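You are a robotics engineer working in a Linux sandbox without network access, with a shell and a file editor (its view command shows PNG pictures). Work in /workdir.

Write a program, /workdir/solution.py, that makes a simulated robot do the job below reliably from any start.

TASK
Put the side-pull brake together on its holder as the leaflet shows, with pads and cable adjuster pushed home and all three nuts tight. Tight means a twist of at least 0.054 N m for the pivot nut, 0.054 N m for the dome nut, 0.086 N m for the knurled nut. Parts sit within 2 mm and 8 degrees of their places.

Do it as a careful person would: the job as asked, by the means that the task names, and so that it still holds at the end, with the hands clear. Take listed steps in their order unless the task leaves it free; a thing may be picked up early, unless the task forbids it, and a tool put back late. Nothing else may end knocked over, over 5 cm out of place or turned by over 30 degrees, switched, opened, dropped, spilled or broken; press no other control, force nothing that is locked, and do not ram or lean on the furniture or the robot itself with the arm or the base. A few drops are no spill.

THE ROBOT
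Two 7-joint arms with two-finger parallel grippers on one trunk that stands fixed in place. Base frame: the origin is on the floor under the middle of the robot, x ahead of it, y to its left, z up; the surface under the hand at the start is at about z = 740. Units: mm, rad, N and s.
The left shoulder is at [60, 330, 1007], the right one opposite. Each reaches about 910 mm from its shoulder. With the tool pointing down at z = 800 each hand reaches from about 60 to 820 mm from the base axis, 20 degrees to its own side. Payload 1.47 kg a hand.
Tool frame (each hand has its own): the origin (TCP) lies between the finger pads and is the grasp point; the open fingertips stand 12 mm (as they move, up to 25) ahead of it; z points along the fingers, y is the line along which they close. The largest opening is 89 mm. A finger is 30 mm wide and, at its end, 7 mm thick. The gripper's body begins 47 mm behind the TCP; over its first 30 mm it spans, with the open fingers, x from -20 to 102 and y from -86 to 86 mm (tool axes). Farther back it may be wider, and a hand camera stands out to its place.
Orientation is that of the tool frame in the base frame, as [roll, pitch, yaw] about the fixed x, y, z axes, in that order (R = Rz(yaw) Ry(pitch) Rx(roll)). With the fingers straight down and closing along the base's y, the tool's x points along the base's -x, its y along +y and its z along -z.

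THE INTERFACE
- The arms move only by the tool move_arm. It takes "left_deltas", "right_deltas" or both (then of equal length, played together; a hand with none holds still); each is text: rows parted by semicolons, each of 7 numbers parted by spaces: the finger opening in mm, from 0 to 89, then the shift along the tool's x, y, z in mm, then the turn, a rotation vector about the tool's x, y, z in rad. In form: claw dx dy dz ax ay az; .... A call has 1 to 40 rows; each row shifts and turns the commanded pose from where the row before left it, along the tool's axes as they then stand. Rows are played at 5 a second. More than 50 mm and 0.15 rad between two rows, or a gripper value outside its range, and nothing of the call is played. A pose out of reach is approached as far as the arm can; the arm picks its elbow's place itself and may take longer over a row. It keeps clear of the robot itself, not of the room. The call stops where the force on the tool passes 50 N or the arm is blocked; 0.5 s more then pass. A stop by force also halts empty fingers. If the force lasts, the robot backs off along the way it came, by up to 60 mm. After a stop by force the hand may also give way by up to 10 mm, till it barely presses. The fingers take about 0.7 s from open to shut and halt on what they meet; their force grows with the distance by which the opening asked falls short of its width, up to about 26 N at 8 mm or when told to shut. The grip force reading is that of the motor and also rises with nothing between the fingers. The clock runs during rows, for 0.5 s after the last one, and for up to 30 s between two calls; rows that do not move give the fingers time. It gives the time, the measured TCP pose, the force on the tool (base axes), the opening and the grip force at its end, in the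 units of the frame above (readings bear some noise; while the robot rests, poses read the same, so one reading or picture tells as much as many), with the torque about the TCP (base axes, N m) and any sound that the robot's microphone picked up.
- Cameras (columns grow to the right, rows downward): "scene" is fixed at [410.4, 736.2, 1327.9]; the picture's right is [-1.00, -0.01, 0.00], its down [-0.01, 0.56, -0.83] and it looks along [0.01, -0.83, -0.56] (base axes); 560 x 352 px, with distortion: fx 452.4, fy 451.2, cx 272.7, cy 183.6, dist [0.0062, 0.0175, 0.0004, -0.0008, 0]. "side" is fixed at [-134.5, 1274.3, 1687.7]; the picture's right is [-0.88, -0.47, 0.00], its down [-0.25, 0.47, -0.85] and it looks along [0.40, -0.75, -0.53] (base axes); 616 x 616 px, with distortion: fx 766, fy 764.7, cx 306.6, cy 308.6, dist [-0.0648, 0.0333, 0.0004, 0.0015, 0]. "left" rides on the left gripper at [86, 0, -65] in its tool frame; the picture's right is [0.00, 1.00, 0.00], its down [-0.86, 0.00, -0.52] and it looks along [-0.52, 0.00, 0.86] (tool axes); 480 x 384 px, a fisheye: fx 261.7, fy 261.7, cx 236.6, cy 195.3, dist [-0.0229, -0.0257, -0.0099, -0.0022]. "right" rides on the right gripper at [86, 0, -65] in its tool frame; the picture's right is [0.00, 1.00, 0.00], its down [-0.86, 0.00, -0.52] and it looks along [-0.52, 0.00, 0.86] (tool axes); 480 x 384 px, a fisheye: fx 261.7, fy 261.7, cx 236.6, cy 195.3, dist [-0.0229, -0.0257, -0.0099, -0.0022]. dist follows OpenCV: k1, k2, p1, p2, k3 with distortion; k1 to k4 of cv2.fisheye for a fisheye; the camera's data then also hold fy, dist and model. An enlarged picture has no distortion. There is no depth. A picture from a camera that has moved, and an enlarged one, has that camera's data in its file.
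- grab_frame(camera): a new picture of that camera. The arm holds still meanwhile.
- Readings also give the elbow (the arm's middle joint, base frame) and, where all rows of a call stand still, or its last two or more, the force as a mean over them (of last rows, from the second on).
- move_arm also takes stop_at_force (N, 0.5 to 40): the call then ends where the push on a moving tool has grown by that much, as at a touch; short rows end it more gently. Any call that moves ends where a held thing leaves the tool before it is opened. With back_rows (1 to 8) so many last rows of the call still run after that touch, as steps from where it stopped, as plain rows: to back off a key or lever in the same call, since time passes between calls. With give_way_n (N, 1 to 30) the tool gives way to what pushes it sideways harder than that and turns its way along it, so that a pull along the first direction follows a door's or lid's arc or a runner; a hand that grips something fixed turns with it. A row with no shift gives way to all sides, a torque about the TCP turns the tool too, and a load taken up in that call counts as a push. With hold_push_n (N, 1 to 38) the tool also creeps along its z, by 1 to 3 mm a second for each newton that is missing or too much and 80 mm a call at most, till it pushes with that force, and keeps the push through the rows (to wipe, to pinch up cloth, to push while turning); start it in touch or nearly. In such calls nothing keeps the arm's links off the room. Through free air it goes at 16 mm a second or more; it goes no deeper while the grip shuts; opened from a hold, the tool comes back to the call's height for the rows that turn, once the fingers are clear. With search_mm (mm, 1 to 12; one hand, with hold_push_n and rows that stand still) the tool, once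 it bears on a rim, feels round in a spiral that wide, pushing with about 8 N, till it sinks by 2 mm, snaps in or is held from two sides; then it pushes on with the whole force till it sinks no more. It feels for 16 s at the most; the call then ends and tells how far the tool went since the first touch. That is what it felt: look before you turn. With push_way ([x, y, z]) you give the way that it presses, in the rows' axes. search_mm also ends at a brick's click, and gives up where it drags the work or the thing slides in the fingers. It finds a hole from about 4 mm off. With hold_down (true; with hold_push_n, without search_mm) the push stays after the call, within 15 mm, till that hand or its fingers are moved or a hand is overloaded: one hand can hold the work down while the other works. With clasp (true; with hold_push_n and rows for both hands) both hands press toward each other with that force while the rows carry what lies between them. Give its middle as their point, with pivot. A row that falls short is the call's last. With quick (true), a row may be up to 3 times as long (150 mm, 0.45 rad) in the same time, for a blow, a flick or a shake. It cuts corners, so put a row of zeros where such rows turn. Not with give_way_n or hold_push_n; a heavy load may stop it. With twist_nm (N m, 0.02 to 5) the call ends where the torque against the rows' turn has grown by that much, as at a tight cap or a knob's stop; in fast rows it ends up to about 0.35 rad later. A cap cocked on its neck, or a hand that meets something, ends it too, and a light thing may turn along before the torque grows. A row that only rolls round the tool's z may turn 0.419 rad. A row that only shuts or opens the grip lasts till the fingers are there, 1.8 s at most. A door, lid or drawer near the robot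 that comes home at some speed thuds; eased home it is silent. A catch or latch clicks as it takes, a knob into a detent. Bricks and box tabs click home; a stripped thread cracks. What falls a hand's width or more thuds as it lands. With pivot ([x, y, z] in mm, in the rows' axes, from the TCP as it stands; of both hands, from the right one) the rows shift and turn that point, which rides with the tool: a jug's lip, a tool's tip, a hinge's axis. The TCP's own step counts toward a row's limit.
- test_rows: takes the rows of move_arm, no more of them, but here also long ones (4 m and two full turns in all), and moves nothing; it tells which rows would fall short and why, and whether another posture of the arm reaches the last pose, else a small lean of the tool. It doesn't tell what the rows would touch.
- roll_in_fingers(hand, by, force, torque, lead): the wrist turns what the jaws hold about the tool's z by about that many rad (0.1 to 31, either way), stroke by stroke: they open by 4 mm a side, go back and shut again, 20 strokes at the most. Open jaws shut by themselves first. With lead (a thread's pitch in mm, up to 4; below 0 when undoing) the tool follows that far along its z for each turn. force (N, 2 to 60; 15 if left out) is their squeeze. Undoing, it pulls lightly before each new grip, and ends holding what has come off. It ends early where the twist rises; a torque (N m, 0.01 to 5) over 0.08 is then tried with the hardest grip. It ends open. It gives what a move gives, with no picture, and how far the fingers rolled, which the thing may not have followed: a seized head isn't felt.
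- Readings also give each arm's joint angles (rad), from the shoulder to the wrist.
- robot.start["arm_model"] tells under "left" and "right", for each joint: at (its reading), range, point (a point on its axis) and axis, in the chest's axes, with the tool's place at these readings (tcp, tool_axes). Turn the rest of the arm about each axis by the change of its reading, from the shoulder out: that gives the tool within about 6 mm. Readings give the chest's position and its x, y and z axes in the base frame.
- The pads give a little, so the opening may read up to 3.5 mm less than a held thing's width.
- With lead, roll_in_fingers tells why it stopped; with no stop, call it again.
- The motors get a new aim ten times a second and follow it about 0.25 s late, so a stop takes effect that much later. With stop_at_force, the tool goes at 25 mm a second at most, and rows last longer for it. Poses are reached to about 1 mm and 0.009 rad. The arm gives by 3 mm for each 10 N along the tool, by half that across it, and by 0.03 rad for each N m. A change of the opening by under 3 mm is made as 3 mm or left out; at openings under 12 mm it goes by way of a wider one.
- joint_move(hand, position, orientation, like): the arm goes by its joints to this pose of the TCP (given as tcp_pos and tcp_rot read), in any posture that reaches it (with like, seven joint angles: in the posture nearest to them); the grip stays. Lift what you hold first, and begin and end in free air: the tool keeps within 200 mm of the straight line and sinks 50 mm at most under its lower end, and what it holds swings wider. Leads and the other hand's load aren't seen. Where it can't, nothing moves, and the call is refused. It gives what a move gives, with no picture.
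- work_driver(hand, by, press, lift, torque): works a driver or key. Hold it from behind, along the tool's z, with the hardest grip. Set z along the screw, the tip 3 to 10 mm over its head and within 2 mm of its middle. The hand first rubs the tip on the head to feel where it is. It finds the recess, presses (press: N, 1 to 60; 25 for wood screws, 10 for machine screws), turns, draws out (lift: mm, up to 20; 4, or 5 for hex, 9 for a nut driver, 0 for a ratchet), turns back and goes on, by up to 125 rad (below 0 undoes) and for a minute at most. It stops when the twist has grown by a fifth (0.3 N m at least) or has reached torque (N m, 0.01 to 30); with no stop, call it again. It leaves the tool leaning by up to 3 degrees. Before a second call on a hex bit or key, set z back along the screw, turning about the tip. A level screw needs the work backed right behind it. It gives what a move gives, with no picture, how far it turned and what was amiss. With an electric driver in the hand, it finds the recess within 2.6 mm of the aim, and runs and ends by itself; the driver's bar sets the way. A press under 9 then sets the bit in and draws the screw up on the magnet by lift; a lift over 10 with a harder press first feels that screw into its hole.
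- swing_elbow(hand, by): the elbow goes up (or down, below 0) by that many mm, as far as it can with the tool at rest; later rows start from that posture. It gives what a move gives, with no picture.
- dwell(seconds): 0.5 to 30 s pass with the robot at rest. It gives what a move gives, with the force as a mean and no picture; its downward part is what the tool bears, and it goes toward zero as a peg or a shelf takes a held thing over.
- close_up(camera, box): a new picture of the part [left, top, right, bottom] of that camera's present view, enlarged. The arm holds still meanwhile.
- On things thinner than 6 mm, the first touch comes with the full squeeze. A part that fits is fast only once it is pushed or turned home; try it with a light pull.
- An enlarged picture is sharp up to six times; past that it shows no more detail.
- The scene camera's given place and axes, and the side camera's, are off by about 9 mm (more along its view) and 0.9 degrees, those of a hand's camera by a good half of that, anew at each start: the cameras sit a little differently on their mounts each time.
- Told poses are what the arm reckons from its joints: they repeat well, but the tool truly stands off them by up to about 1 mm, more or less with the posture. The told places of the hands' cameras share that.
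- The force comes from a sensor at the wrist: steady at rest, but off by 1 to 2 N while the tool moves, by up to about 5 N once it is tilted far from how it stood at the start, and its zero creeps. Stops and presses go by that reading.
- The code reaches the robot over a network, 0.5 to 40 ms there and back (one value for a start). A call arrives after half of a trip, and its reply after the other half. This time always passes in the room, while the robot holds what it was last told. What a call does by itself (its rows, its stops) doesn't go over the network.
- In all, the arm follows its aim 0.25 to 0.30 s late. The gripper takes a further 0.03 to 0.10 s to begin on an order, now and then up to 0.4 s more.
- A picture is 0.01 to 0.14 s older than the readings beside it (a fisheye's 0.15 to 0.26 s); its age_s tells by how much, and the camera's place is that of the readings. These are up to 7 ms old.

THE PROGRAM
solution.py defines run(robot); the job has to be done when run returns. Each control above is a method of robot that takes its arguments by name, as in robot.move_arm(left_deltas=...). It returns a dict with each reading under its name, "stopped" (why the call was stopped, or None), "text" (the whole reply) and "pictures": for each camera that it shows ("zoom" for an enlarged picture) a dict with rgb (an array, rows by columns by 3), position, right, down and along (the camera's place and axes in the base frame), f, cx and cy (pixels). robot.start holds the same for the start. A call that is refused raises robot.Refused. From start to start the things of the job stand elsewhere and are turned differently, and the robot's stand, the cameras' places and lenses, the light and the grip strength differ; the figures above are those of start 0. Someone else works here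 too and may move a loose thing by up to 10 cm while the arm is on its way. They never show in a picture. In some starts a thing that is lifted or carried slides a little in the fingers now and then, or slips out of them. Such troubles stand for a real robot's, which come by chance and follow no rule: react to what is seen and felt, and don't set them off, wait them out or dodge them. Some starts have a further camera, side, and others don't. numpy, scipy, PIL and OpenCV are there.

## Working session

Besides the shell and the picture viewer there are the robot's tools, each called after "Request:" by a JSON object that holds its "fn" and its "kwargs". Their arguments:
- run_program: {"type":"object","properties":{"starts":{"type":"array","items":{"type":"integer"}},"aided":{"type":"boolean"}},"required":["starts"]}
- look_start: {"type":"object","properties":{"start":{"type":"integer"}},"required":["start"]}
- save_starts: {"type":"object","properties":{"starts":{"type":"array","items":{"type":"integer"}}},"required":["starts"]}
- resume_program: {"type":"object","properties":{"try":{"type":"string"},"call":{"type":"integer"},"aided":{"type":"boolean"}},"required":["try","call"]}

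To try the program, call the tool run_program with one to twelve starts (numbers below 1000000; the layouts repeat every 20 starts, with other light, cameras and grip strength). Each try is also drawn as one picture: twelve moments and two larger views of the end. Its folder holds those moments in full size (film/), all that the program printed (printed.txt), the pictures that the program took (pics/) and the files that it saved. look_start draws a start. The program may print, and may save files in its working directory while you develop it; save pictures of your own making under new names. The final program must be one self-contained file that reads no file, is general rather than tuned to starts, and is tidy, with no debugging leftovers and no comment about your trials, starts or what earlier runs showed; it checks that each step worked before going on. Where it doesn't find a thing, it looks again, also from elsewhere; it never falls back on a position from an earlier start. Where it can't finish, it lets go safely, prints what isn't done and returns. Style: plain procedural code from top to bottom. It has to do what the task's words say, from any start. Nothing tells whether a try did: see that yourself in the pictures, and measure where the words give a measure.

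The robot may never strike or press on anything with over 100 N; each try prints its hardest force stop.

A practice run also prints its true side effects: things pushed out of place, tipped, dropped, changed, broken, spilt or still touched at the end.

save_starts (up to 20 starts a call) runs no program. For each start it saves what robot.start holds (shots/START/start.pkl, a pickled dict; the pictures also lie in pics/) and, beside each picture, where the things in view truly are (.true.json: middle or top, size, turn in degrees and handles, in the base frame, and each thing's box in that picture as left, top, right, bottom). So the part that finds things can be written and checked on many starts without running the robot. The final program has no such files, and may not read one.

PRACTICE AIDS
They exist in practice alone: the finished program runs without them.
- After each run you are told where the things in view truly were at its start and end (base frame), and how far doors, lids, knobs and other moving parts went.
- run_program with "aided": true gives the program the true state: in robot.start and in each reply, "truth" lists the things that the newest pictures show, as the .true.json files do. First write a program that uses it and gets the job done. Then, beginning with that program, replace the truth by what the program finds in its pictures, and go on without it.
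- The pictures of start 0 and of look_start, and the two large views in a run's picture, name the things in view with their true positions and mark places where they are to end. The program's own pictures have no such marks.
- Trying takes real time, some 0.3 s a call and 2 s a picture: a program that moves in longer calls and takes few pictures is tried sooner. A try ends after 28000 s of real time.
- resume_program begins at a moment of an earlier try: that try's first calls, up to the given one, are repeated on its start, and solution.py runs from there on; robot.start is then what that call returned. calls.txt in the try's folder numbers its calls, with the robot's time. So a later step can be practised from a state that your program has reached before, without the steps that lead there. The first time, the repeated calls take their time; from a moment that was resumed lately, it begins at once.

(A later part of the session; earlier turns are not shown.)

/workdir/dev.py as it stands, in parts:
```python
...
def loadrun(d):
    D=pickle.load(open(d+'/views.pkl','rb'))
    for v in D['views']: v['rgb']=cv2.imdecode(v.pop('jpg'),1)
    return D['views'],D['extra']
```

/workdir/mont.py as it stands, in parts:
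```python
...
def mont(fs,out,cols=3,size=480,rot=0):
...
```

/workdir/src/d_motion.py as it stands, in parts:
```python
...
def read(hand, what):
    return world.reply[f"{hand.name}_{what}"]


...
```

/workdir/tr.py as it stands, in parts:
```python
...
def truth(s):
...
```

```bash
cd /workdir && cat src/h_work.py
```

```text
# ---------------------------------------------------------------- taking and setting down

def approach(hand, goal, step, limit):
    """Goes straight to goal in short rows; returns whether something was touched on the way."""
    frames = path(hand, [goal], step, 0.02)
    stopped = play(hand, frames, stop_at_force=limit) if frames else None
    if stopped and "as much as was asked" not in stopped:
        raise Trouble(stopped)
    play(hand, [hand.aim] * 2)
    return bool(stopped)


def check_grip(plan, part):
    if not plan.gap - 3.5 < width(plan.hand) < plan.gap + 3:
        raise Trouble(f"the {part.name} is not in the fingers")


def grasp(plan, part):
    """Closes the fingers on a part after a last look at it from just above."""
    hand, model, pose = plan.hand, part.model, part.pose
    goals = route(hand, hand.aim, hand.site @ pose @ plan.grip @ shift(z=-HOVER))
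    move(hand, goals[0])
    hand.opening = plan.opening
    move(hand, *goals[1:])
    part.pose, part.last = None, centre(model, pose)
    view = look(hand, apply(hand.site, part.last), model["radius"] + 12)
    spread = (2, 2, 1, 0.02, 0.02, 0.03) if part.kind in ARMS else (2, 2, 1e-3, 1e-5, 1e-5, 0.04)
    if off_seat(part, pose[:3, 3])[0] > 2:
        pose, score = judge(hand, part, pose, [view], spread, (22, 15, 10, 6, 4, 3))
        note("hover", part.name, round(score, 2), (centre(model, pose) - part.last).round(1), view["n"])
        if score < 0.38:
            raise Trouble(f"the {part.name} is not where it was")
    goal = hand.site @ pose @ plan.grip
    flat = part.kind in WASHERS and abs(apply(pose @ plan.grip, (0, 0, tip(plan.gap)))[2] - floor_at(part.last)) < 0.6
    move(hand, goal @ shift(z=-20))
    if not approach(hand, goal @ shift(z=-5), 3, 5):
        approach(hand, goal @ shift(z=2 * flat), 1, 3)
    miss = inv(goal) @ tool(hand)
    note("reached", flat, miss[:3, 3].round(2), force(hand))
    if miss[2, 3] < -2:
        raise Trouble(f"the fingers could not get round the {part.name}")
    if flat:
        miss[2, 3] = 0
        play(hand, [hand.aim @ shift(z=0.8)] * 2)
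    set_fingers(hand, 0)
    note("closed", width(hand), plan.gap, read(hand, "grasp_force"), force(hand))
    check_grip(plan, part)
    hand.held = inv(plan.grip @ shift(miss[0, 3], 0, miss[2, 3]))


def lift(plan, part):
    hand, zero = plan.hand, force(plan.hand)
    move(hand, raised(hand.aim, 5), step=2.5)
    if (force(hand) - zero)[2] < -8:
        hand.held = None
        raise Trouble(f"the {part.name} does not come loose")
    move(hand, raised(hand.aim, 30), step=10)
    check_grip(plan, part)


def let_go(hand):
    hand.held = None
    set_fingers(hand, width(hand) + 6)
    move(hand, hand.aim @ shift(z=-12), step=4)
    move(hand, hand.aim @ shift(z=-33), step=17)


def put_down(hand, part, pose):
    """Sets the held part down at a pose on the site, by touch."""
    goal = hand.site @ pose @ inv(hand.held)
    move(hand, *route(hand, hand.aim, raised(goal, 14)))
    touched = approach(hand, raised(goal, -1.5), 1.2, 3)
    note("put down", touched, (tool(hand) - goal)[:3, 3].round(1), force(hand))
    part.last = centre(part.model, pose)
    let_go(hand)


def take(part):
    """Grips a part so that it can be fitted; one that lies on its side is first set upright."""
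    for _ in range(4):
        if part.pose is None:
            locate(part)
        pose = part.pose
        if plan := choose(part, fitting_plans):
            grasp(plan, part)
            return plan, pose
        if not (plan := choose(part, turning_plans)):
            part.pose, part.last = None, centre(part.model, pose)
            break
        grasp(plan, part)
        lift(plan, part)
        put_down(plan.hand, part, plan.goal)
    raise Trouble(f"the {part.name} cannot be gripped as it lies")


# ---------------------------------------------------------------- fitting

def carry_along(thing, pose):
    """Notes a new pose for a thing and for all that is fitted to it."""
    for part in world.parts:
        if part.fitted and part.carrier is thing:
            carry_along(part, pose @ inv(thing.pose) @ part.pose)
    thing.pose = pose


def sight_held(hand, part, view):
    """Measures how a part sits in the fingers, and searches more widely if it has slid."""
    pivot = centre(part.model, hand.held)

    def held(q):
        return shift(*pivot) @ nudge(q) @ shift(*-pivot) @ hand.held

    def attempt(start, spread):
        return fit(lambda q: [(view, part.model, inv(hand.mount) @ held(q), own_fingers(hand, view))], start, spread,
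                   (16, 11, 7, 5, 3, 3), 4)

    q, quality = attempt(np.zeros(6), (1.5, 1, 1.5, 0.05, 0.05, 0.04) if part.kind in ARMS
                         else (1.5, 1, 1e-3, 0.01, 0.05, 0.04))
    note("held", part.name, q[:3].round(2), np.degrees(q[3:]).round(1), round(quality, 2), view["n"])
    if quality < 0.5:
        tries = [attempt((x, 0, z, 0, pitch, 0), (2, 1, 2, 0.05, 0.12, 0.05))
                 for x, z in ((0, 0), (-4, 0), (4, 0), (0, 4), (-8, 0), (8, 0)) for pitch in (0, -0.2, 0.2)]
        q, quality = max(tries + [(q, quality + 0.08)], key=lambda t: t[1])
        note("  wider", q[:3].round(2), np.degrees(q[3:]).round(1), round(quality, 2))
    hand.held = held(q)


def sight_holder(hand, view, hiding=()):
    """Measures where the holder stands and how the arms are swung; returns the site's frame as the view has it."""
    things = [world.holder] + [p for p in world.parts if p.fitted]
    arms = [p for p in things if p.kind in ARMS]
    C, H, hiding = site_in(hand, view), world.holder.pose, own_fingers(hand, view) + list(hiding)

    def swung(p, r):
        """The change of a thing's pose, in the holder's frame."""
        for k, arm in enumerate(arms):
            if p is arm or p.carrier is arm:
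                return shift(*r[6 + 3 * k:8 + 3 * k]) @ turn(Z, r[8 + 3 * k])
        return np.eye(4)

    def sights(r):
        frames = [C @ H @ nudge(r) @ swung(p, r) @ inv(H) @ p.pose for p in things]
        return [(view, p.model, T, hiding + [(o.model, U) for o, U in zip(things, frames) if o is not p])
                for p, T in zip(things, frames)]

    spread = np.r_[2, 2, 0.4, 0.002, 0.002, 0.01, [0.2, 0.2, 0.015] * len(arms)]
    r, quality = fit(sights, 0 * spread, spread, (18, 12, 8, 5, 3, 3))
    if quality < 0.3:
        note("holder lost", round(quality, 2), view["n"])
        raise Trouble("the holder is not where it was")
    for arm in arms:
        carry_along(arm, H @ swung(arm, r) @ inv(H) @ arm.pose)
    carry_along(world.holder, H @ shift(*r[:2]) @ turn(Z, r[5]))
    note("holder", r[:3].round(2), round(quality, 2), "at", world.holder.pose[:2, 3].round(1), np.degrees(heading(world.holder.pose[:, 0])).round(1), "arms", [(np.degrees(heading((inv(world.holder.pose) @ a.pose)[:, 0])).round(1), (inv(world.holder.pose) @ a.pose)[:2, 3].round(1)) for a in arms])
    return hand.site @ H @ nudge(r) @ inv(world.holder.pose)


def slide(hand, way, goal, step, limit, zero):
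    """Goes along way, on a pin or in a slot, as far as goal and yields to side forces; returns what is left."""
    left = np.inf
    for _ in range(4):
        touched = approach(hand, shift(*way * (way @ (goal - hand.aim)[:3, 3])) @ hand.aim, step, limit)
        push = force(hand) - zero
        aside = push - way * (way @ push)
        before, left = left, way @ (goal - tool(hand))[:3, 3]
        note("slide", touched, round(left, 2), push.round(1))
        if np.linalg.norm(aside) > 1.5:
            hand.aim = shift(*aside / SIDE_STIFFNESS + 0.2 * unit(aside)) @ hand.aim
        if not touched or left < 0.6 or (np.linalg.norm(aside) < 1.5 and left > before - 0.3):
            break
    return left


def guide_in(plan, part):
    """Brings a held part to the mouth of its seat and a little way in.

    Returns the way in, the tool's frame once the part is seated, and the force reading in free air.
    """
    hand, back = plan.hand, part.back
    rest, site = inv(part.carrier.pose) @ plan.goal, hand.site
    outside = part.travel - back @ (rest - part.seat)[:3, 3]

    def tool_at(out):
        return site @ part.carrier.pose @ shift(*back * (outside + out)) @ rest @ inv(hand.held)

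    move(hand, *route(hand, hand.aim, raised(tool_at(9), 2)))
    for _ in range(4):
        check_grip(plan, part)
        mouth = (tool_at(0) @ hand.held)[:3, 3]
        view = look(hand, mouth + Z * (6 if part.kind == "pad" else -6), 70 if part.kind in ARMS else 45)
        sight_held(hand, part, view)
        site = sight_holder(hand, view, [(part.model, inv(hand.mount) @ hand.held)])
        way = -(site @ part.carrier.pose)[:3, :3] @ back
        move(hand, tool_at(3.5), step=5)
        zero = force(hand)
        note("above", (inv(tool_at(0)) @ tool(hand))[:3, 3].round(2))
        depth = 3 - slide(hand, way, tool_at(-3), 0.8, 4, zero)
        note("entry", (inv(tool_at(0)) @ tool(hand))[:3, 3].round(2), force(hand))
        if depth > (-0.6 if part.kind == "dome" else 1.6):
            return way, tool_at(-outside), zero
        hand.held = inv(tool(hand)) @ shift(*-way * depth) @ tool(hand) @ hand.held
        move(hand, shift(*-way * 6) @ hand.aim, step=3)
    raise Trouble(f"the {part.name} does not go in")


def slide_home(hand, way, seated, zero):
    """Slides a part that has entered on to its seat; returns how far it stays short."""
    if way @ (seated - hand.aim)[:3, 3] > 5:
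        slide(hand, way, shift(*-way * 3) @ seated, 2, 8, zero)
    return slide(hand, way, seated, 0.8, 4, zero)


def press(hand, way, newtons, zero):
    """Pushes along way with a force while evening out side forces, and eases off again."""
    trail = [hand.aim]
    for _ in range(14):
        push = force(hand) - zero
        along = -way @ push
        if along >= newtons:
            break
        deeper = min((newtons + 1.5 - along) / (SIDE_STIFFNESS - 4.2 * abs(way[2])), 4 if along > 2 else 2)
        play(hand, [shift(*way * deeper + 0.7 * (push + along * way) / SIDE_STIFFNESS) @ hand.aim] * 2)
        note("  press", (force(hand) - zero).round(1), (inv(hand.site) @ tool(hand))[:3, 3].round(1), snd())
        trail.append(hand.aim)
    play(hand, trail[-1:] * 2 + trail[::-1] + trail[:1])


def holds_fast(hand, way, zero):
    """Tries the gripped part with a light pull against way, and gives it back."""
    start = hand.aim
    for out in (2, 3.5, 5):
        play(hand, [shift(*-way * out) @ start] * 2)
        pull = way @ (force(hand) - zero)
        note("  pull", out, (force(hand) - zero).round(1), (inv(hand.site) @ tool(hand))[:3, 3].round(1))
        if pull > 3:
            break
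    play(hand, [start] * 2)
    return pull > 3


def push_pad(hand, top):
    """Pushes a pad home with the shut fingertips; top is the middle of its upper end."""
    goal = stance(top + Z * tip(0), yaw_of(hand, hand.aim))
    hand.opening = 0.0
    move(hand, raised(goal, 6))
    zero = force(hand)
    approach(hand, raised(goal, -2), 1, 3)
    note("top", (tool(hand) - goal)[:3, 3].round(1))
    press(hand, -Z, 30, zero)
    move(hand, raised(hand.aim, 12), step=6)
    hand.opening = 30.0
    move(hand, raised(hand.aim, 28))


# ---------------------------------------------------------------- turning nuts

def twist(hand):
    return read(hand, "moment")[2]


def stroke_range(hand, part, at, opening):
    """The widest span of yaws through which the open hand can turn round a nut at tool position at."""
    heights, points = relief(part)[0], hand_points(opening)
    yaws, now = np.sort(hand.side * np.arange(0.1, 4.7, 0.1)), yaw_of(hand, hand.aim)
    clash = np.array([max(overlap(heights, apply(inv(hand.site) @ stance(at, yaw), points)), 0) for yaw in yaws])
    spans = sorted(((i, j) for i in range(len(yaws)) for j in range(i + 8, len(yaws))),
                   key=lambda s: 30 * clash[s[0]:s[1] + 1].max() + s[0] - s[1] + 5 * max(yaws[s[0]] + 1.9 - now, 0))
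    for i, j in spans[:200:7]:
        here = hand.aim[:3, 3]
        if reachable(hand, [stance(here, yaws[i] - 0.2), stance(here, yaws[j] + 0.15)]):
            note("range", yaws[i].round(1), yaws[j].round(1), clash[i:j + 1].max().round(1))
            return yaws[i], yaws[j]
    raise Trouble("the wrist has no room to turn")


def stroke(hand, start, axis, yaw_end, lowest, step):
    """Turns the gripped nut clockwise about a point of its axis, following its thread; returns whether it resisted."""
    span, drop = yaw_of(hand, start) - yaw_end, max(start[2, 3] - lowest, 0)
    angle, frames = 0.0, [start]
    while angle < span - 0.01:
        angle = min(angle + (step if drop - angle / (2 * np.pi) > 1.3 else 0.14), span)
        frames.append(shift(*axis - Z * min(angle / (2 * np.pi), drop)) @ turn(Z, -angle) @ shift(*-axis) @ start)
    stopped = play(hand, frames, twist_nm=0.05)
    if stopped and "torque" not in stopped:
        raise Trouble(stopped)
    return bool(stopped)


def wrench(hand, yaw_end, enough, rest):
    """Turns on in small steps till the twist is enough or dies away; returns the greatest twist."""
    at, yaw, most = hand.aim[:3, 3], yaw_of(hand, hand.aim), 0
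    for k in range(1, 15):
        if most >= enough or yaw - 0.05 * k < yaw_end or (k > 5 and most < 0.04):
            break
        play(hand, [stance(at, yaw - 0.05 * k)] * 2)
        most = max(most, twist(hand) - rest)
        note("  fine", twist(hand), width(hand), snd())
    return most


def screw_down(plan, part, seated, zero):
    """Turns a nut that sits on its thread, stroke by stroke, till it is tight."""
    hand, wanted, lowest = plan.hand, TIGHT[part.kind], seated[2, 3] - 0.2
    loose, period = (plan.gap + 4, 0.05) if part.kind == "knurled" else (plan.gap + 6, np.pi / 3)
    start, axis = hand.aim, np.r_[(hand.aim @ hand.held)[:2, 3], hand.aim[2, 3]]
    low, high = stroke_range(hand, part, (*axis[:2], lowest), loose)
    rest, turned, most, stops = twist(hand), 0.0, 0.0, 0
    while turned < 2 * np.pi * (part.travel + 2):
        resisted = stroke(hand, start, axis, low, lowest, 0.4 if hand.held is None else 0.14)
        note("stroke", resisted, round(turned, 1), round(hand.aim[2, 3] - seated[2, 3], 1), (force(hand) - zero).round(1), twist(hand), width(hand), snd())
        if resisted:
            now = wrench(hand, low - 0.15, wanted + 0.07, rest)
            most, stops = max(most, now), stops + (now > wanted)
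            if most >= wanted + 0.07 or (stops >= 3 and most >= 1.3 * wanted):
                note("TIGHT", part.name, round(most, 2), "turns", round((turned + yaw_of(hand, start) - yaw_of(hand, hand.aim)) / 6.283, 2), round(hand.aim[2, 3] - seated[2, 3], 1))
                return
        yaw = yaw_of(hand, hand.aim)
        made = yaw_of(hand, start) - yaw
        turned, axis[2] = turned + max(made, 0.5), max(axis[2] - made / (2 * np.pi), lowest)
        if hand.held is not None:
            fast = holds_fast(hand, -Z, zero)
            note("ENGAGED", part.name, fast)
            hand.held, part.last = None, centre(part.model, seat_of(part))
        back = int((high - yaw) / period) * period
        frames = [stance(axis, yaw + s * back) for s in np.r_[np.linspace(0, 1, int(back / 0.38) + 2)[1:], 1, 1, 1]]
        play(hand, [hand.aim] + frames, [loose] * len(frames) + [0])
        check_grip(plan, part)
        axis[:2] += 0.5 * (force(hand) - zero)[:2] / SIDE_STIFFNESS
        start = stance(axis, yaw + back)
    raise Trouble(f"the {part.name} does not come tight")
```

```bash
cd /workdir && cat src/i_job.py devhooks.py exp.py
```

```text
# ---------------------------------------------------------------- the job

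def list_parts():
    """The parts in the leaflet's order: what carries each, its seat there, and how far it travels onto it."""
    parts = {"holder": world.holder}
    stack = PLATE_TOP + np.cumsum([0, 8, 6, 2, 6, 2, 6, 2, 5])
    for name, kind, carrier, seat, travel in (
            ("pivot spacer", "spacer", "holder", shift(z=stack[0]), BOLT_TOP - stack[0]),
            ("return spring", "spring", "holder", shift(z=stack[1]), BOLT_TOP - stack[1]),
            ("first brass washer", "brass", "holder", shift(z=stack[2]), BOLT_TOP - stack[2]),
            ("red arm", "red", "holder", shift(z=stack[3]) @ turn(Z, 0.012), BOLT_TOP - stack[3]),
            ("nylon washer", "nylon", "holder", shift(z=stack[4]), BOLT_TOP - stack[4]),
            ("silver arm", "silver", "holder", shift(z=stack[5]) @ turn(Z, -0.012), BOLT_TOP - stack[5]),
            ("second brass washer", "brass", "holder", shift(z=stack[6]), BOLT_TOP - stack[6]),
            ("pivot nut", "nut", "holder", shift(z=stack[7]), BOLT_TOP - stack[7]),
            ("dome nut", "dome", "holder", shift(z=stack[8]), BOLT_TOP - stack[8]),
            ("red arm's pad", "pad", "red arm", shift(SHOE_X, 6.6 - SHOE_BACK, -14) @ turn(Z, -np.pi / 2), 32),
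            ("silver arm's pad", "pad", "silver arm", shift(SHOE_X, SHOE_BACK - 6.6, -22) @ turn(Z, np.pi / 2), 32),
            ("cable adjuster", "adjuster", "silver arm", shift(*BARREL[:3, 3]), 17.8),
            ("cable washer", "steel", "red arm", shift(*STUD, 6), STUD_TOP - 6),
            ("knurled nut", "knurled", "red arm", shift(*STUD, 8), STUD_TOP - 8)):
        home = shift(*PEGS[name], PEG_TOP) if name in PEGS else CRADLE if kind == "adjuster" else None
        parts[name] = SimpleNamespace(name=name, kind=kind, model=MODELS[kind], carrier=parts[carrier], seat=seat,
                                      back=X if kind == "adjuster" else Z, travel=travel, home=home, pose=home,
                                      last=None, tried=[], fitted=False)
    return list(parts.values())[1:]


def is_seated(part):
    if part.pose is None:
        return False
    aside, out = off_seat(part, part.pose[:3, 3])
    return aside < 2.5 and abs(out) < 1.5


def fit_part(part):
    """Takes a part, brings it to its seat, makes it fast there and looks whether it sits right."""
    plan, pose = take(part)
    hand = plan.hand
    aside, out = off_seat(part, pose[:3, 3])
    if aside < 2 and out < part.travel:
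        way, zero = -(hand.site @ part.carrier.pose)[:3, :3] @ part.back, force(hand)
        seated = shift(*way * out) @ hand.aim
    else:
        lift(plan, part)
        way, seated, zero = guide_in(plan, part)
    if part.kind in NUTS:
        if 2 < way @ (seated - hand.aim)[:3, 3] < part.travel - 2.4:
            slide(hand, way, shift(*-way * 1.5) @ seated, 0.8, 4, zero)
        screw_down(plan, part, seated, zero)
    elif slide_home(hand, way, seated, zero) > (6 if part.kind in PUSHED else 2.5):
        raise Trouble(f"the {part.name} sticks")
    if part.kind == "adjuster":
        press(hand, way, 8, zero)
    part.last, held = centre(part.model, seat_of(part)), hand.held
    let_go(hand)
    if part.kind == "pad":
        push_pad(hand, apply(seated @ held, 2 * part.model["middle"]))
    experiment(plan, part, seated, way, zero)
    part.pose = sight_fitted(hand, part, look(hand, apply(hand.site, part.last), part.model["radius"] + 20), [0])
    if not is_seated(part):
        part.pose = look_at_seat(hand, part)
    if not is_seated(part):
        raise Trouble(f"the {part.name} is not on its seat")


def add_part(part):
    """Sees to it that a part is fitted; one that only rests on its pin may have got there already."""
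    if part.pose is None:
        locate(part)
    if part.kind in NUTS + PUSHED or not is_seated(part):
        fit_part(part)
    seat = seat_of(part)
    part.pose, part.fitted = seat @ turn(Z, heading((inv(seat) @ part.pose)[:, 0])), True
    note("DONE", part.name)


def look_over(hand):
    """Measures the holder and the arms from above, and finds the holder anew if it has been moved."""
    for yaws in ((1.6, 0.8, 0), (0, 2.4, 3.1)):
        if view := go_look(hand, centre(HOLDER, world.holder.pose), 75, 200, yaws, 0.2):
            try:
                return sight_holder(hand, view)
            except Trouble:
                found = inv(hand.site) @ find_site(hand)[0]
                carry_along(world.holder, shift(*found[:2, 3]) @ turn(Z, heading(found[:, 0])))
    raise Trouble("the holder was not found")


def close_brake():
    """Swings the arms in toward the rim block, as the leaflet shows them, by the backs of the pads."""
    hand, arms = world.busy, [p for p in world.parts if p.kind in ARMS]
    for _ in range(3):
        site = look_over(hand)
        swings = [abs(apply(inv(world.holder.pose) @ arm.pose, (SHOE_X, 0, 0))[1]) for arm in arms]
        note("brake", np.round(swings, 2))
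        if max(swings) < 0.9:
            return
        goals = [site @ world.holder.pose @ grip_frame((SHOE_X, 0, 58), yaw, 47, 3) for yaw in (0, 180)]
        goal = min(goals, key=lambda T: awkwardness(hand, T))
        hand.opening = 60.0
        move(hand, *route(hand, hand.aim, raised(goal, 16)))
        if not approach(hand, goal, 2, 4):
            for opening in (54, 50.5, 47, 60):
                set_fingers(hand, opening)
        move(hand, raised(hand.aim, 30), step=10)
    raise Trouble("the arms do not stay by the rim block")


def get_clear(part):
    """After trouble: sets down what the hand still holds and takes it out of the way."""
    hand = world.busy
    if hand.held is not None:
        part.pose, part.last = None, centre(part.model, inv(hand.site) @ tool(hand) @ hand.held)
    if hand.held is not None and width(hand) > 4:
        if off_seat(part, part.last)[0] < 4:
            approach(hand, shift(*part.back * 22) @ hand.aim, 3, 15)
        move(hand, raised(hand.aim, 40), step=10)
        pose = frame(R=(inv(hand.site) @ hand.aim @ hand.held)[:3, :3])
        if part.home is None:
            spot = free_spot(relief(part), np.array([-110, hand.side * 40]), part.model["radius"] + 15)
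            pose[:3, 3] = spot - np.r_[centre(part.model, pose)[:2], apply(pose, part.model["points"])[:, 2].min()]
        else:
            pose[:3, 3] = part.home[:3, 3]
        put_down(hand, part, pose)
    elif hand.opening == 0:
        let_go(hand)
    elif hand.aim[2, 3] < 860:
        move(hand, hand.aim @ shift(z=-HOVER), step=10)


def insist(step, subject=None, tries=5):
    """Does a step; after trouble, gets clear and tries it again."""
    for left in reversed(range(tries)):
        try:
            return step(subject) if subject else step()
        except Trouble as trouble:
            note("TROUBLE", trouble)
            for _ in range(3):
                try:
                    get_clear(subject)
                    if step is add_part:
                        look_over(world.busy)
                    break
                except Trouble as again:
                    note("TROUBLE while getting clear", again)
            if not left:
                raise


def assemble():
    views = []
    for hand in world.hands:
        insist(calibrate, hand, 3)
        views += insist(survey, hand)
    insist(lambda: search(views, world.parts))
    for part in world.parts:
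        insist(add_part, part)
    insist(close_brake, tries=2)


def run(robot):
    world.robot, world.reply = robot, robot.start
    world.holder = SimpleNamespace(name="holder", kind="holder", model=HOLDER, carrier=None, pose=np.eye(4), fitted=True)
    world.parts = list_parts()
    world.hands = [new_hand("right"), new_hand("left")]
    world.busy = world.hands[1]
    try:
        assemble()
    except Trouble as trouble:
        print(f"Not finished: {trouble}. Not fitted:", ", ".join(p.name for p in world.parts if not p.fitted) or "none")
    try:
        insist(park, world.busy, 3)
    except Trouble as trouble:
        print(f"The hand is not clear of the work: {trouble}.")


# ======== development hooks
import pickle as _pk, glob, os as _os, time as _time, traceback as _tb
np.set_printoptions(precision=2,suppress=True,linewidth=250,legacy='1.25')
_LOG=open('log.txt','w'); _N=[0]; _T0=_time.time(); _META=open('views.pk','wb')
LIMIT=[1900,6000]
def note(*w): print('%.0f'%world.reply['clock'],*w,file=_LOG,flush=True)
def snd(): return [l for l in world.reply['text'].split('\n') if not l.startswith(('left','right','clock','chest'))] or ''
_picture=picture
def picture(hand,window):
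    if world.reply['clock']>LIMIT[0] or _time.time()-_T0>LIMIT[1]: raise SystemError('watchdog')
    v=_picture(hand,window)
    k={a:b for a,b in v.items() if a!='rgb'}
    k.update(mount=hand.mount,hand=hand.name,board=hand.board,site=hand.site,clock=world.reply['clock'],held=hand.held,holder=world.holder.pose,poses=[(p.pose,p.fitted) for p in world.parts])
    k['n']=v['n']=_N[0]; _N[0]+=1
    _pk.dump(k,_META); _META.flush(); return v
def save_state(tag):
    M=[(p,p.model) for p in world.parts+[world.holder]]
    for p,_ in M: p.model=None
    _pk.dump(dict(hands=world.hands,parts=world.parts,busy=world.busy,holder=world.holder),open('state_%s_%.1f.pkl'%(tag,world.reply['clock']),'wb'))
    for p,m in M: p.model=m
    note('REAL',round(_time.time()-_T0),'cpu',round(_time.process_time()))
def load_state(robot,f):
    d=_pk.load(open(glob.glob(f)[0],'rb')); world.robot=robot; world.reply=robot.start
    world.hands,world.parts,world.busy,world.holder=d['hands'],d['parts'],d['busy'],d['holder']
    for p in world.parts+[world.holder]: p.model=MODELS[p.kind]
_add_part=add_part
def add_part(part):
    save_state('%02d'%world.parts.index(part) if False else '%02d'%[p is part for p in world.parts].index(True))
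    return _add_part(part)
_move=move
def move(hand,*g,**k):
    _move(hand,*g,**k)
    if snd(): note('SOUND',snd())
def experiment(plan,part,seated,way,zero): pass
_run=run
def run(robot):
    try: _run(robot)
    except BaseException:
        note('EXC',_tb.format_exc()); raise
    finally: save_state('end')
def experiment(plan,part,seated,way,zero):
    if part.kind not in PUSHED: return
    hand=plan.hand
    if part.kind=='adjuster':
        sight_fitted(hand,part,look(hand,apply(hand.site,part.last),35),[0])
        if int(_os.getcwd().split('start')[-1].split('/')[0] if 'start' in _os.getcwd() else round(world.reply['clock']))%2:
            site=look_over(hand)
            goal=min((site@part.carrier.pose@grip_frame((36.5,75.7,2.8),y,25,4) for y in (90,270)),key=lambda T:awkwardness(hand,T))
            hand.opening=36.0
            move(hand,*route(hand,hand.aim,raised(goal,16)))
            t=approach(hand,goal,1.5,3); note('SQUEEZE reach',t,(inv(goal)@tool(hand))[:3,3].round(1))
            if not t:
                set_fingers(hand,0); play(hand,[hand.aim]*3); note('SQUEEZE',width(hand),read(hand,'grasp_force'),force(hand),snd())
                look(hand,apply(hand.site,part.last),30)
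                set_fingers(hand,36)
            move(hand,raised(hand.aim,30),step=10)
            seated=look_over(hand)@seat_of(part)@plan.grip
    hand.opening=plan.opening
    move(hand,*(route(hand,hand.aim,raised(seated,16)) if part.kind=='adjuster' else [raised(seated,14)]))
    approach(hand,seated,2,4)
    set_fingers(hand,0); zero=force(hand)
    note('FAST',part.name,holds_fast(hand,way,zero),width(hand))
    press(hand,way,4,zero)
    let_go(hand)
```

```bash
cd /workdir && cat dev.py | head -80; cat tr.py; cat mont.py; ls runs; ls runs/013_start2 | head; cat t10.py; cat t11.py
```

```text
import pickle,json,glob,sys
for _f in sorted(glob.glob('/workdir/src/[a-y]_*.py')): exec(compile(open(_f).read(),_f,'exec'))
from PIL import Image
from mont import mont
np.set_printoptions(precision=2,suppress=True,linewidth=160)
def told(z):
    R=np.c_[z['right'],z['down'],z['along']]; u,_,v=np.linalg.svd(R)
    return frame(z['position'],u@v)
def loadv(f):
    z=json.load(open(f+'.json')); z['rgb']=np.array(Image.open(f+'.png').convert('RGB')); z['told']=told(z); z['cam']=z['told']; return z
def loadp(f):
    P=pickle.load(open(f,'rb'))
    for z in P: z['told']=told(z); z['cam']=z['told']
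    return P
def draw(view,items,scale=1,img=None,crop=False):
    im=cv2.resize(view['rgb'],None,fx=scale,fy=scale,interpolation=cv2.INTER_CUBIC) if img is None else img
    U=[]
    for it in items:
        model,T=it[:2]; covers=it[2] if len(it)>2 else ()
        uv=outline(view,model,T,covers,4/scale)[1]; U.append(uv)
        for u in uv:
            x,y=np.round((u+0.5)*scale-0.5).astype(int); im[y:y+1,x:x+1]=(0,255,0)
            if scale==1: im[y:y+1,x:x+2]=(0,255,0)
    if crop:
        U=np.concatenate(U)*scale; lo=U.min(0);hi=U.max(0);c=(lo+hi)/2;r=(hi-lo).max()/2+15
        im=cv2.getRectSubPix(im,(int(2*r),int(2*r)),(float(int(c[0]))+.5,float(int(c[1]))+.5))
    return im
def fitshape(build,p0,ps,sights,q0,qs,reaches=(10,7,5,4,3,3,3),spacing=4,verbose=True):
    """joint fit of shape params p (dict of arrays) and pose params q; sights(q)->[(view,key,T,covers)], build(p)->{key:model}"""
    keys=list(p0); sizes=[np.size(p0[k]) for k in keys]
    flat=lambda d:np.concatenate([np.broadcast_to(np.array(d[k],float),np.shape(p0[k])).ravel() for k in keys])
    def un(v):
        o={};i=0
        for k,n in zip(keys,sizes): o[k]=v[i:i+n].reshape(np.shape(p0[k])) if np.ndim(p0[k]) else v[i]; i+=n
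        return o
    x0=np.r_[flat(p0),q0]; sp=np.r_[flat({k:ps.get(k,ps.get('*',1.0)) for k in keys}),qs]; n=sum(sizes); x=x0.copy()
    for reach in reaches:
        M=build(un(x[:n])); found=[]
        for view,key,T,covers in sights(x[n:]):
            pts,uv,nr,rim,(ei,sh)=outline(view,M[key],T,covers,spacing)
            off,cl=find_edges(view,uv,nr,reach) if len(uv) else (np.zeros(0),np.zeros(0))
            found.append((ei,sh,nr,(uv*nr).sum(1)+off,cl))
        cl=np.concatenate([f[4] for f in found])
        def misses(x,M=None):
            M=M or build(un(x[:n])); o=[]
            for (view,key,T,_),(ei,sh,nr,t,_) in zip(sights(x[n:]),found):
                e=M[key]['edges'][ei]; o.append((project(view,apply(T,e[:,0]+(e[:,1]-e[:,0])*sh[:,None]))*nr).sum(1)-t)
            return np.concatenate(o)
        m=misses(x,M)
        J=np.stack([(misses(x+1e-4*sp*d,M if i>=n else None)-m)*1e4 if sp[i]>1e-5 else 0*m for i,d in enumerate(np.eye(len(x)))],1)
        st=np.zeros(len(x))
        for w in (0.6*reach,0.4*reach,0.25*reach,0.25*reach):
            W=0.1*cl/(1+((m+J@st)/w)**2)**2
            st=-np.linalg.solve((J.T*W)@J+np.eye(len(x)),(J.T*W)@m+(x-x0)/np.maximum(sp,1e-9))
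        x=x+st*sp; r=m+J@st
        if verbose: print(reach,'quality %.3f'%np.mean(cl*np.exp(-.5*(r/1.2)**2)),'med %.2f'%np.median(np.abs(r[cl>.5])),len(r))
    return un(x[:n]),x[n:]
def show(p):
    for k,v in p.items(): print(k,'=',np.round(v,2).tolist())
def rect(view,T,half,n=480,grid=2):
    g=(np.arange(n)+.5)/n*2*half-half; xx,yy=np.meshgrid(g,-g)
    uv=project(view,apply(T,np.stack([xx,yy,0*xx],-1))).astype(np.float32)
    im=cv2.remap(view['rgb'],uv,None,cv2.INTER_CUBIC)
    if grid:
      for a in np.arange(-(half//grid)*grid,half,grid):
        for b in np.arange(-(half//grid)*grid,half,grid):
            i=int((half-b)/2/half*n); j=int((a+half)/2/half*n)
            im[i:i+2,j:j+2]=(255,0,255) if a==0 or b==0 else (0,255,0)
    return im
def loadrun(d):
    D=pickle.load(open(d+'/views.pkl','rb'))
    for v in D['views']: v['rgb']=cv2.imdecode(v.pop('jpg'),1)
    return D['views'],D['extra']
import json,glob,pickle
def truth(s):
    best={}
    out=[]
    for c in ['scene','right','left','side']:
        try: t=json.load(open(f'shots/{s}/pics/000_{c}.true.json'))['things']
        except: continue
        for x in t:
            k=(x['name'],tuple(x['centre']))
            if k not in best: best[k]=x; out.append(x)
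    return out
if __name__=='__main__':
  for s in range(20):
    st=pickle.load(open(f'shots/{s}/start.pkl','rb'))
    print('==',s,list(st['pictures']),st['left_tcp_pos'],st['right_tcp_pos'],st['chest position'],st['pictures']['scene']['position'])
    print('; '.join(f"{x['name'].replace('brake ','')} {[int(v) for v in x['centre']]} y{x['yaw']:.0f} t{x['tilt']}" for x in sorted(truth(s),key=lambda x:x['name'])))
import sys
from PIL import Image, ImageDraw
def mont(fs,out,cols=3,size=480,rot=0):
    ims=[Image.open(f).convert('RGB') if isinstance(f,str) else Image.fromarray(f) for f in fs]
    rows=(len(ims)+cols-1)//cols
    h=max(int(i.size[1]*size/i.size[0]) for i in ims)
    W=Image.new('RGB',(size*min(cols,len(ims)),h*rows))
    for k,i in enumerate(ims):
        i=i.resize((size,int(i.size[1]*size/i.size[0])),Image.LANCZOS)
        if rot: i=i.rotate(rot)
        if isinstance(fs[k],str): ImageDraw.Draw(i).text((3,3),fs[k].split('/')[-1][:-4],fill=(255,255,0))
        W.paste(i,(size*(k%cols),h*(k//cols)))
    W.save(out)
if __name__=='__main__':
    mont(sys.argv[4:],sys.argv[1],int(sys.argv[2]),int(sys.argv[3]))
002_start0
003_start0
004_start3
005_start3
006_start3
007_start3
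008_start5
009_start5
009_start7
010_start0
010_start11
010_start3
011_start0
012_start2
013_start2
014_start2
015_start2
016_start2
017_start2
018_start2
019_start2
020_start2
021_start2
022_start2
023_start2
024_start2
025_start2
026_start0
calls.txt
film
film.png
log.txt
pics
printed.txt
solution.py
state_217.2.pkl
state_249.5.pkl
views.pkl
exec(open('dev.py').read())
import time
world.holder = SimpleNamespace(name="holder", kind="holder", model=HOLDER, carrier=None, pose=np.eye(4), fitted=True)
world.parts=list_parts(); P=world.parts
H=[SimpleNamespace(name=n,side=s,site=shift(534,30,749),aim=stance((400,0,900),0)) for n,s in (('right',-1),('left',1))]; world.hands=H; world.busy=H[1]
reachable=lambda *a:True; take_turn=lambda h:None
for p in P[:12]: p.pose=seat_of(p); p.fitted=True
P[13].pose=shift(-105,-20,0)
for p in P[12:]:
    t=time.time(); plan=choose(p,fitting_plans); print(time.time()-t); p.pose=seat_of(p)
hand=plan.hand; T=hand.site@plan.goal@plan.grip; hand.aim=T
print(stroke_range(hand,P[13],T[:3,3],20))
heights=relief(P[13])[0]
print([round(overlap(heights,apply(inv(hand.site)@stance(T[:3,3],y),hand_points(20))),1) for y in np.arange(.1,4.7,.1)])
for p in P[7:]: p.pose=p.home; p.fitted=False
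# turning
for k,pose in ((0,shift(120,100,0)@turn(X,np.pi/2)),(0,shift(-190,60,0)@turn(Z,1.57)@turn(X,np.pi/2)),(9,shift(-200,60,-3.5)@turn(Z,.3)@turn(X,np.pi/2)),(9,shift(-200,60,-2.5)@turn(Z,.3)@turn(Y,np.pi/2)),(3,shift(0,-140,17)@turn(X,np.pi-.2)),(2,shift(-110,0,0)),(8,shift(-110,0,5)@turn(X,1.57)),(11,shift(-110,0,6.4)@turn(Z,1))):
    for p in P: p.pose=p.home; p.fitted=False
    p=P[k]; p.pose=righted(p.kind,pose); t=time.time()
    plan=choose(p,fitting_plans) or choose(p,turning_plans); print('   %.1fs'%(time.time()-t), plan and round(np.degrees(tilt(plan.goal))))
exec(open('dev.py').read())
from tr import truth
world.holder = SimpleNamespace(name="holder", kind="holder", model=HOLDER, carrier=None, pose=np.eye(4), fitted=True)
world.parts=list_parts(); P=world.parts
for s in range(20):
    T=truth(s); h=[t for t in T if t['name']=='brake holder'][0]; o=np.array(h['centre'])+(14,-6,0); o[2]=749
    lf=[t for t in T if 'leaflet' in t['name']]
    print(s,o,[(t['name'][-6:],(np.array(t['centre'])-o).astype(int).tolist(),t['yaw'],t['tilt']) for t in T if t['name'] in('pivot spacer','brake pad','knurled nut') and t['tilt']>3], 'spacer',[(np.array(t['centre'])-o).astype(int).tolist() for t in T if t['name']=='pivot spacer'], [(np.array(t['centre'])-o).astype(int).tolist()+[t['yaw']] for t in lf])
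print(lf)
H=[SimpleNamespace(name=n,side=s,site=shift(534,30,749),aim=stance((400,0,900),0)) for n,s in (('right',-1),('left',1))]; world.hands=H; world.busy=H[1]
p=P[9]; p.pose=righted('pad',shift(-200,60,-3.5)@turn(Z,.3)@turn(X,np.pi/2)); maps=relief(p)
print(len(takeable(H[1],p,turning_grips('pad'),maps)))
r=[]
for G,gap,c in turning_grips('pad'):
    T=p.pose@G; pts=apply(T,hand_points(21)); r.append((round(overlap(maps[0],pts),1),round(awkwardness(H[1],T),1),round(T[2,1],2),c))
print(sorted([x for x in r if x[1]<40])[:10])
```

```bash
cd /workdir && cat > t13.py <<'E'
exec(open('dev.py').read())
from tr import truth
for s in range(20):
    T=truth(s); h=[t for t in T if t['name']=='brake holder'][0]; o=np.array(h['centre'])+(14,-6,0); o[2]=749
    lf=[t for t in T if 'leaflet' in t['name']]
    print(s,o,[(np.array(t['centre'])-o).astype(int).tolist()+[t['yaw'],t['size']] for t in lf], sorted(set(t['name'] for t in T)-set(t['name'] for t in truth(0))))
print(lf)
print(sorted(set(t['name'] for t in truth(0))))
V,E=loadrun('runs/013_start2')
print(V[9].keys(), E.keys() if hasattr(E,'keys') else E)
mont([V[i]['rgb'] for i in (0,9,10,38,39,40)],'pics/a.png',3,500)
E
python3 t13.py
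```

```text
0 [535.  30. 749.] [] []
1 [ 485. -120.  749.] [] []
2 [535.  30. 749.] [] []
3 [585. -70. 749.] [] []
4 [535. -20. 749.] [] []
5 [535. -20. 749.] [] []
6 [485. -20. 749.] [] []
7 [585. -20. 749.] [] []
8 [ 435. -120.  749.] [] []
9 [535. -70. 749.] [] []
10 [435.  30. 749.] [[229, -1, 124, -88.0, [420.0, 193.0, 265.0]]] ['brake leaflet']
11 [485. -20. 749.] [] []
12 [535. -20. 749.] [] []
13 [485.  30. 749.] [] []
14 [485. -20. 749.] [] []
15 [485.  30. 749.] [] []
16 [ 485. -120.  749.] [] []
17 [435.  30. 749.] [[254, 89, 124, -97.0, [420.0, 193.0, 265.0]]] ['brake leaflet']
18 [485.  30. 749.] [] []
19 [ 535. -120.  749.] [] []
[]
['brake board', 'brake holder', 'brake pad', 'brass washer', 'cable adjuster', 'cable washer', 'dome nut', 'knurled nut', 'nylon washer', 'pivot nut', 'pivot spacer', 'red brake arm', 'return spring', 'silver brake arm']
dict_keys(['f', 'cx', 'cy', 'told', 'opening', 'cam', 'tool', 'tag', 'mount', 'hand', 'board', 'site', 'clock', 'n', 'rgb']) None
```

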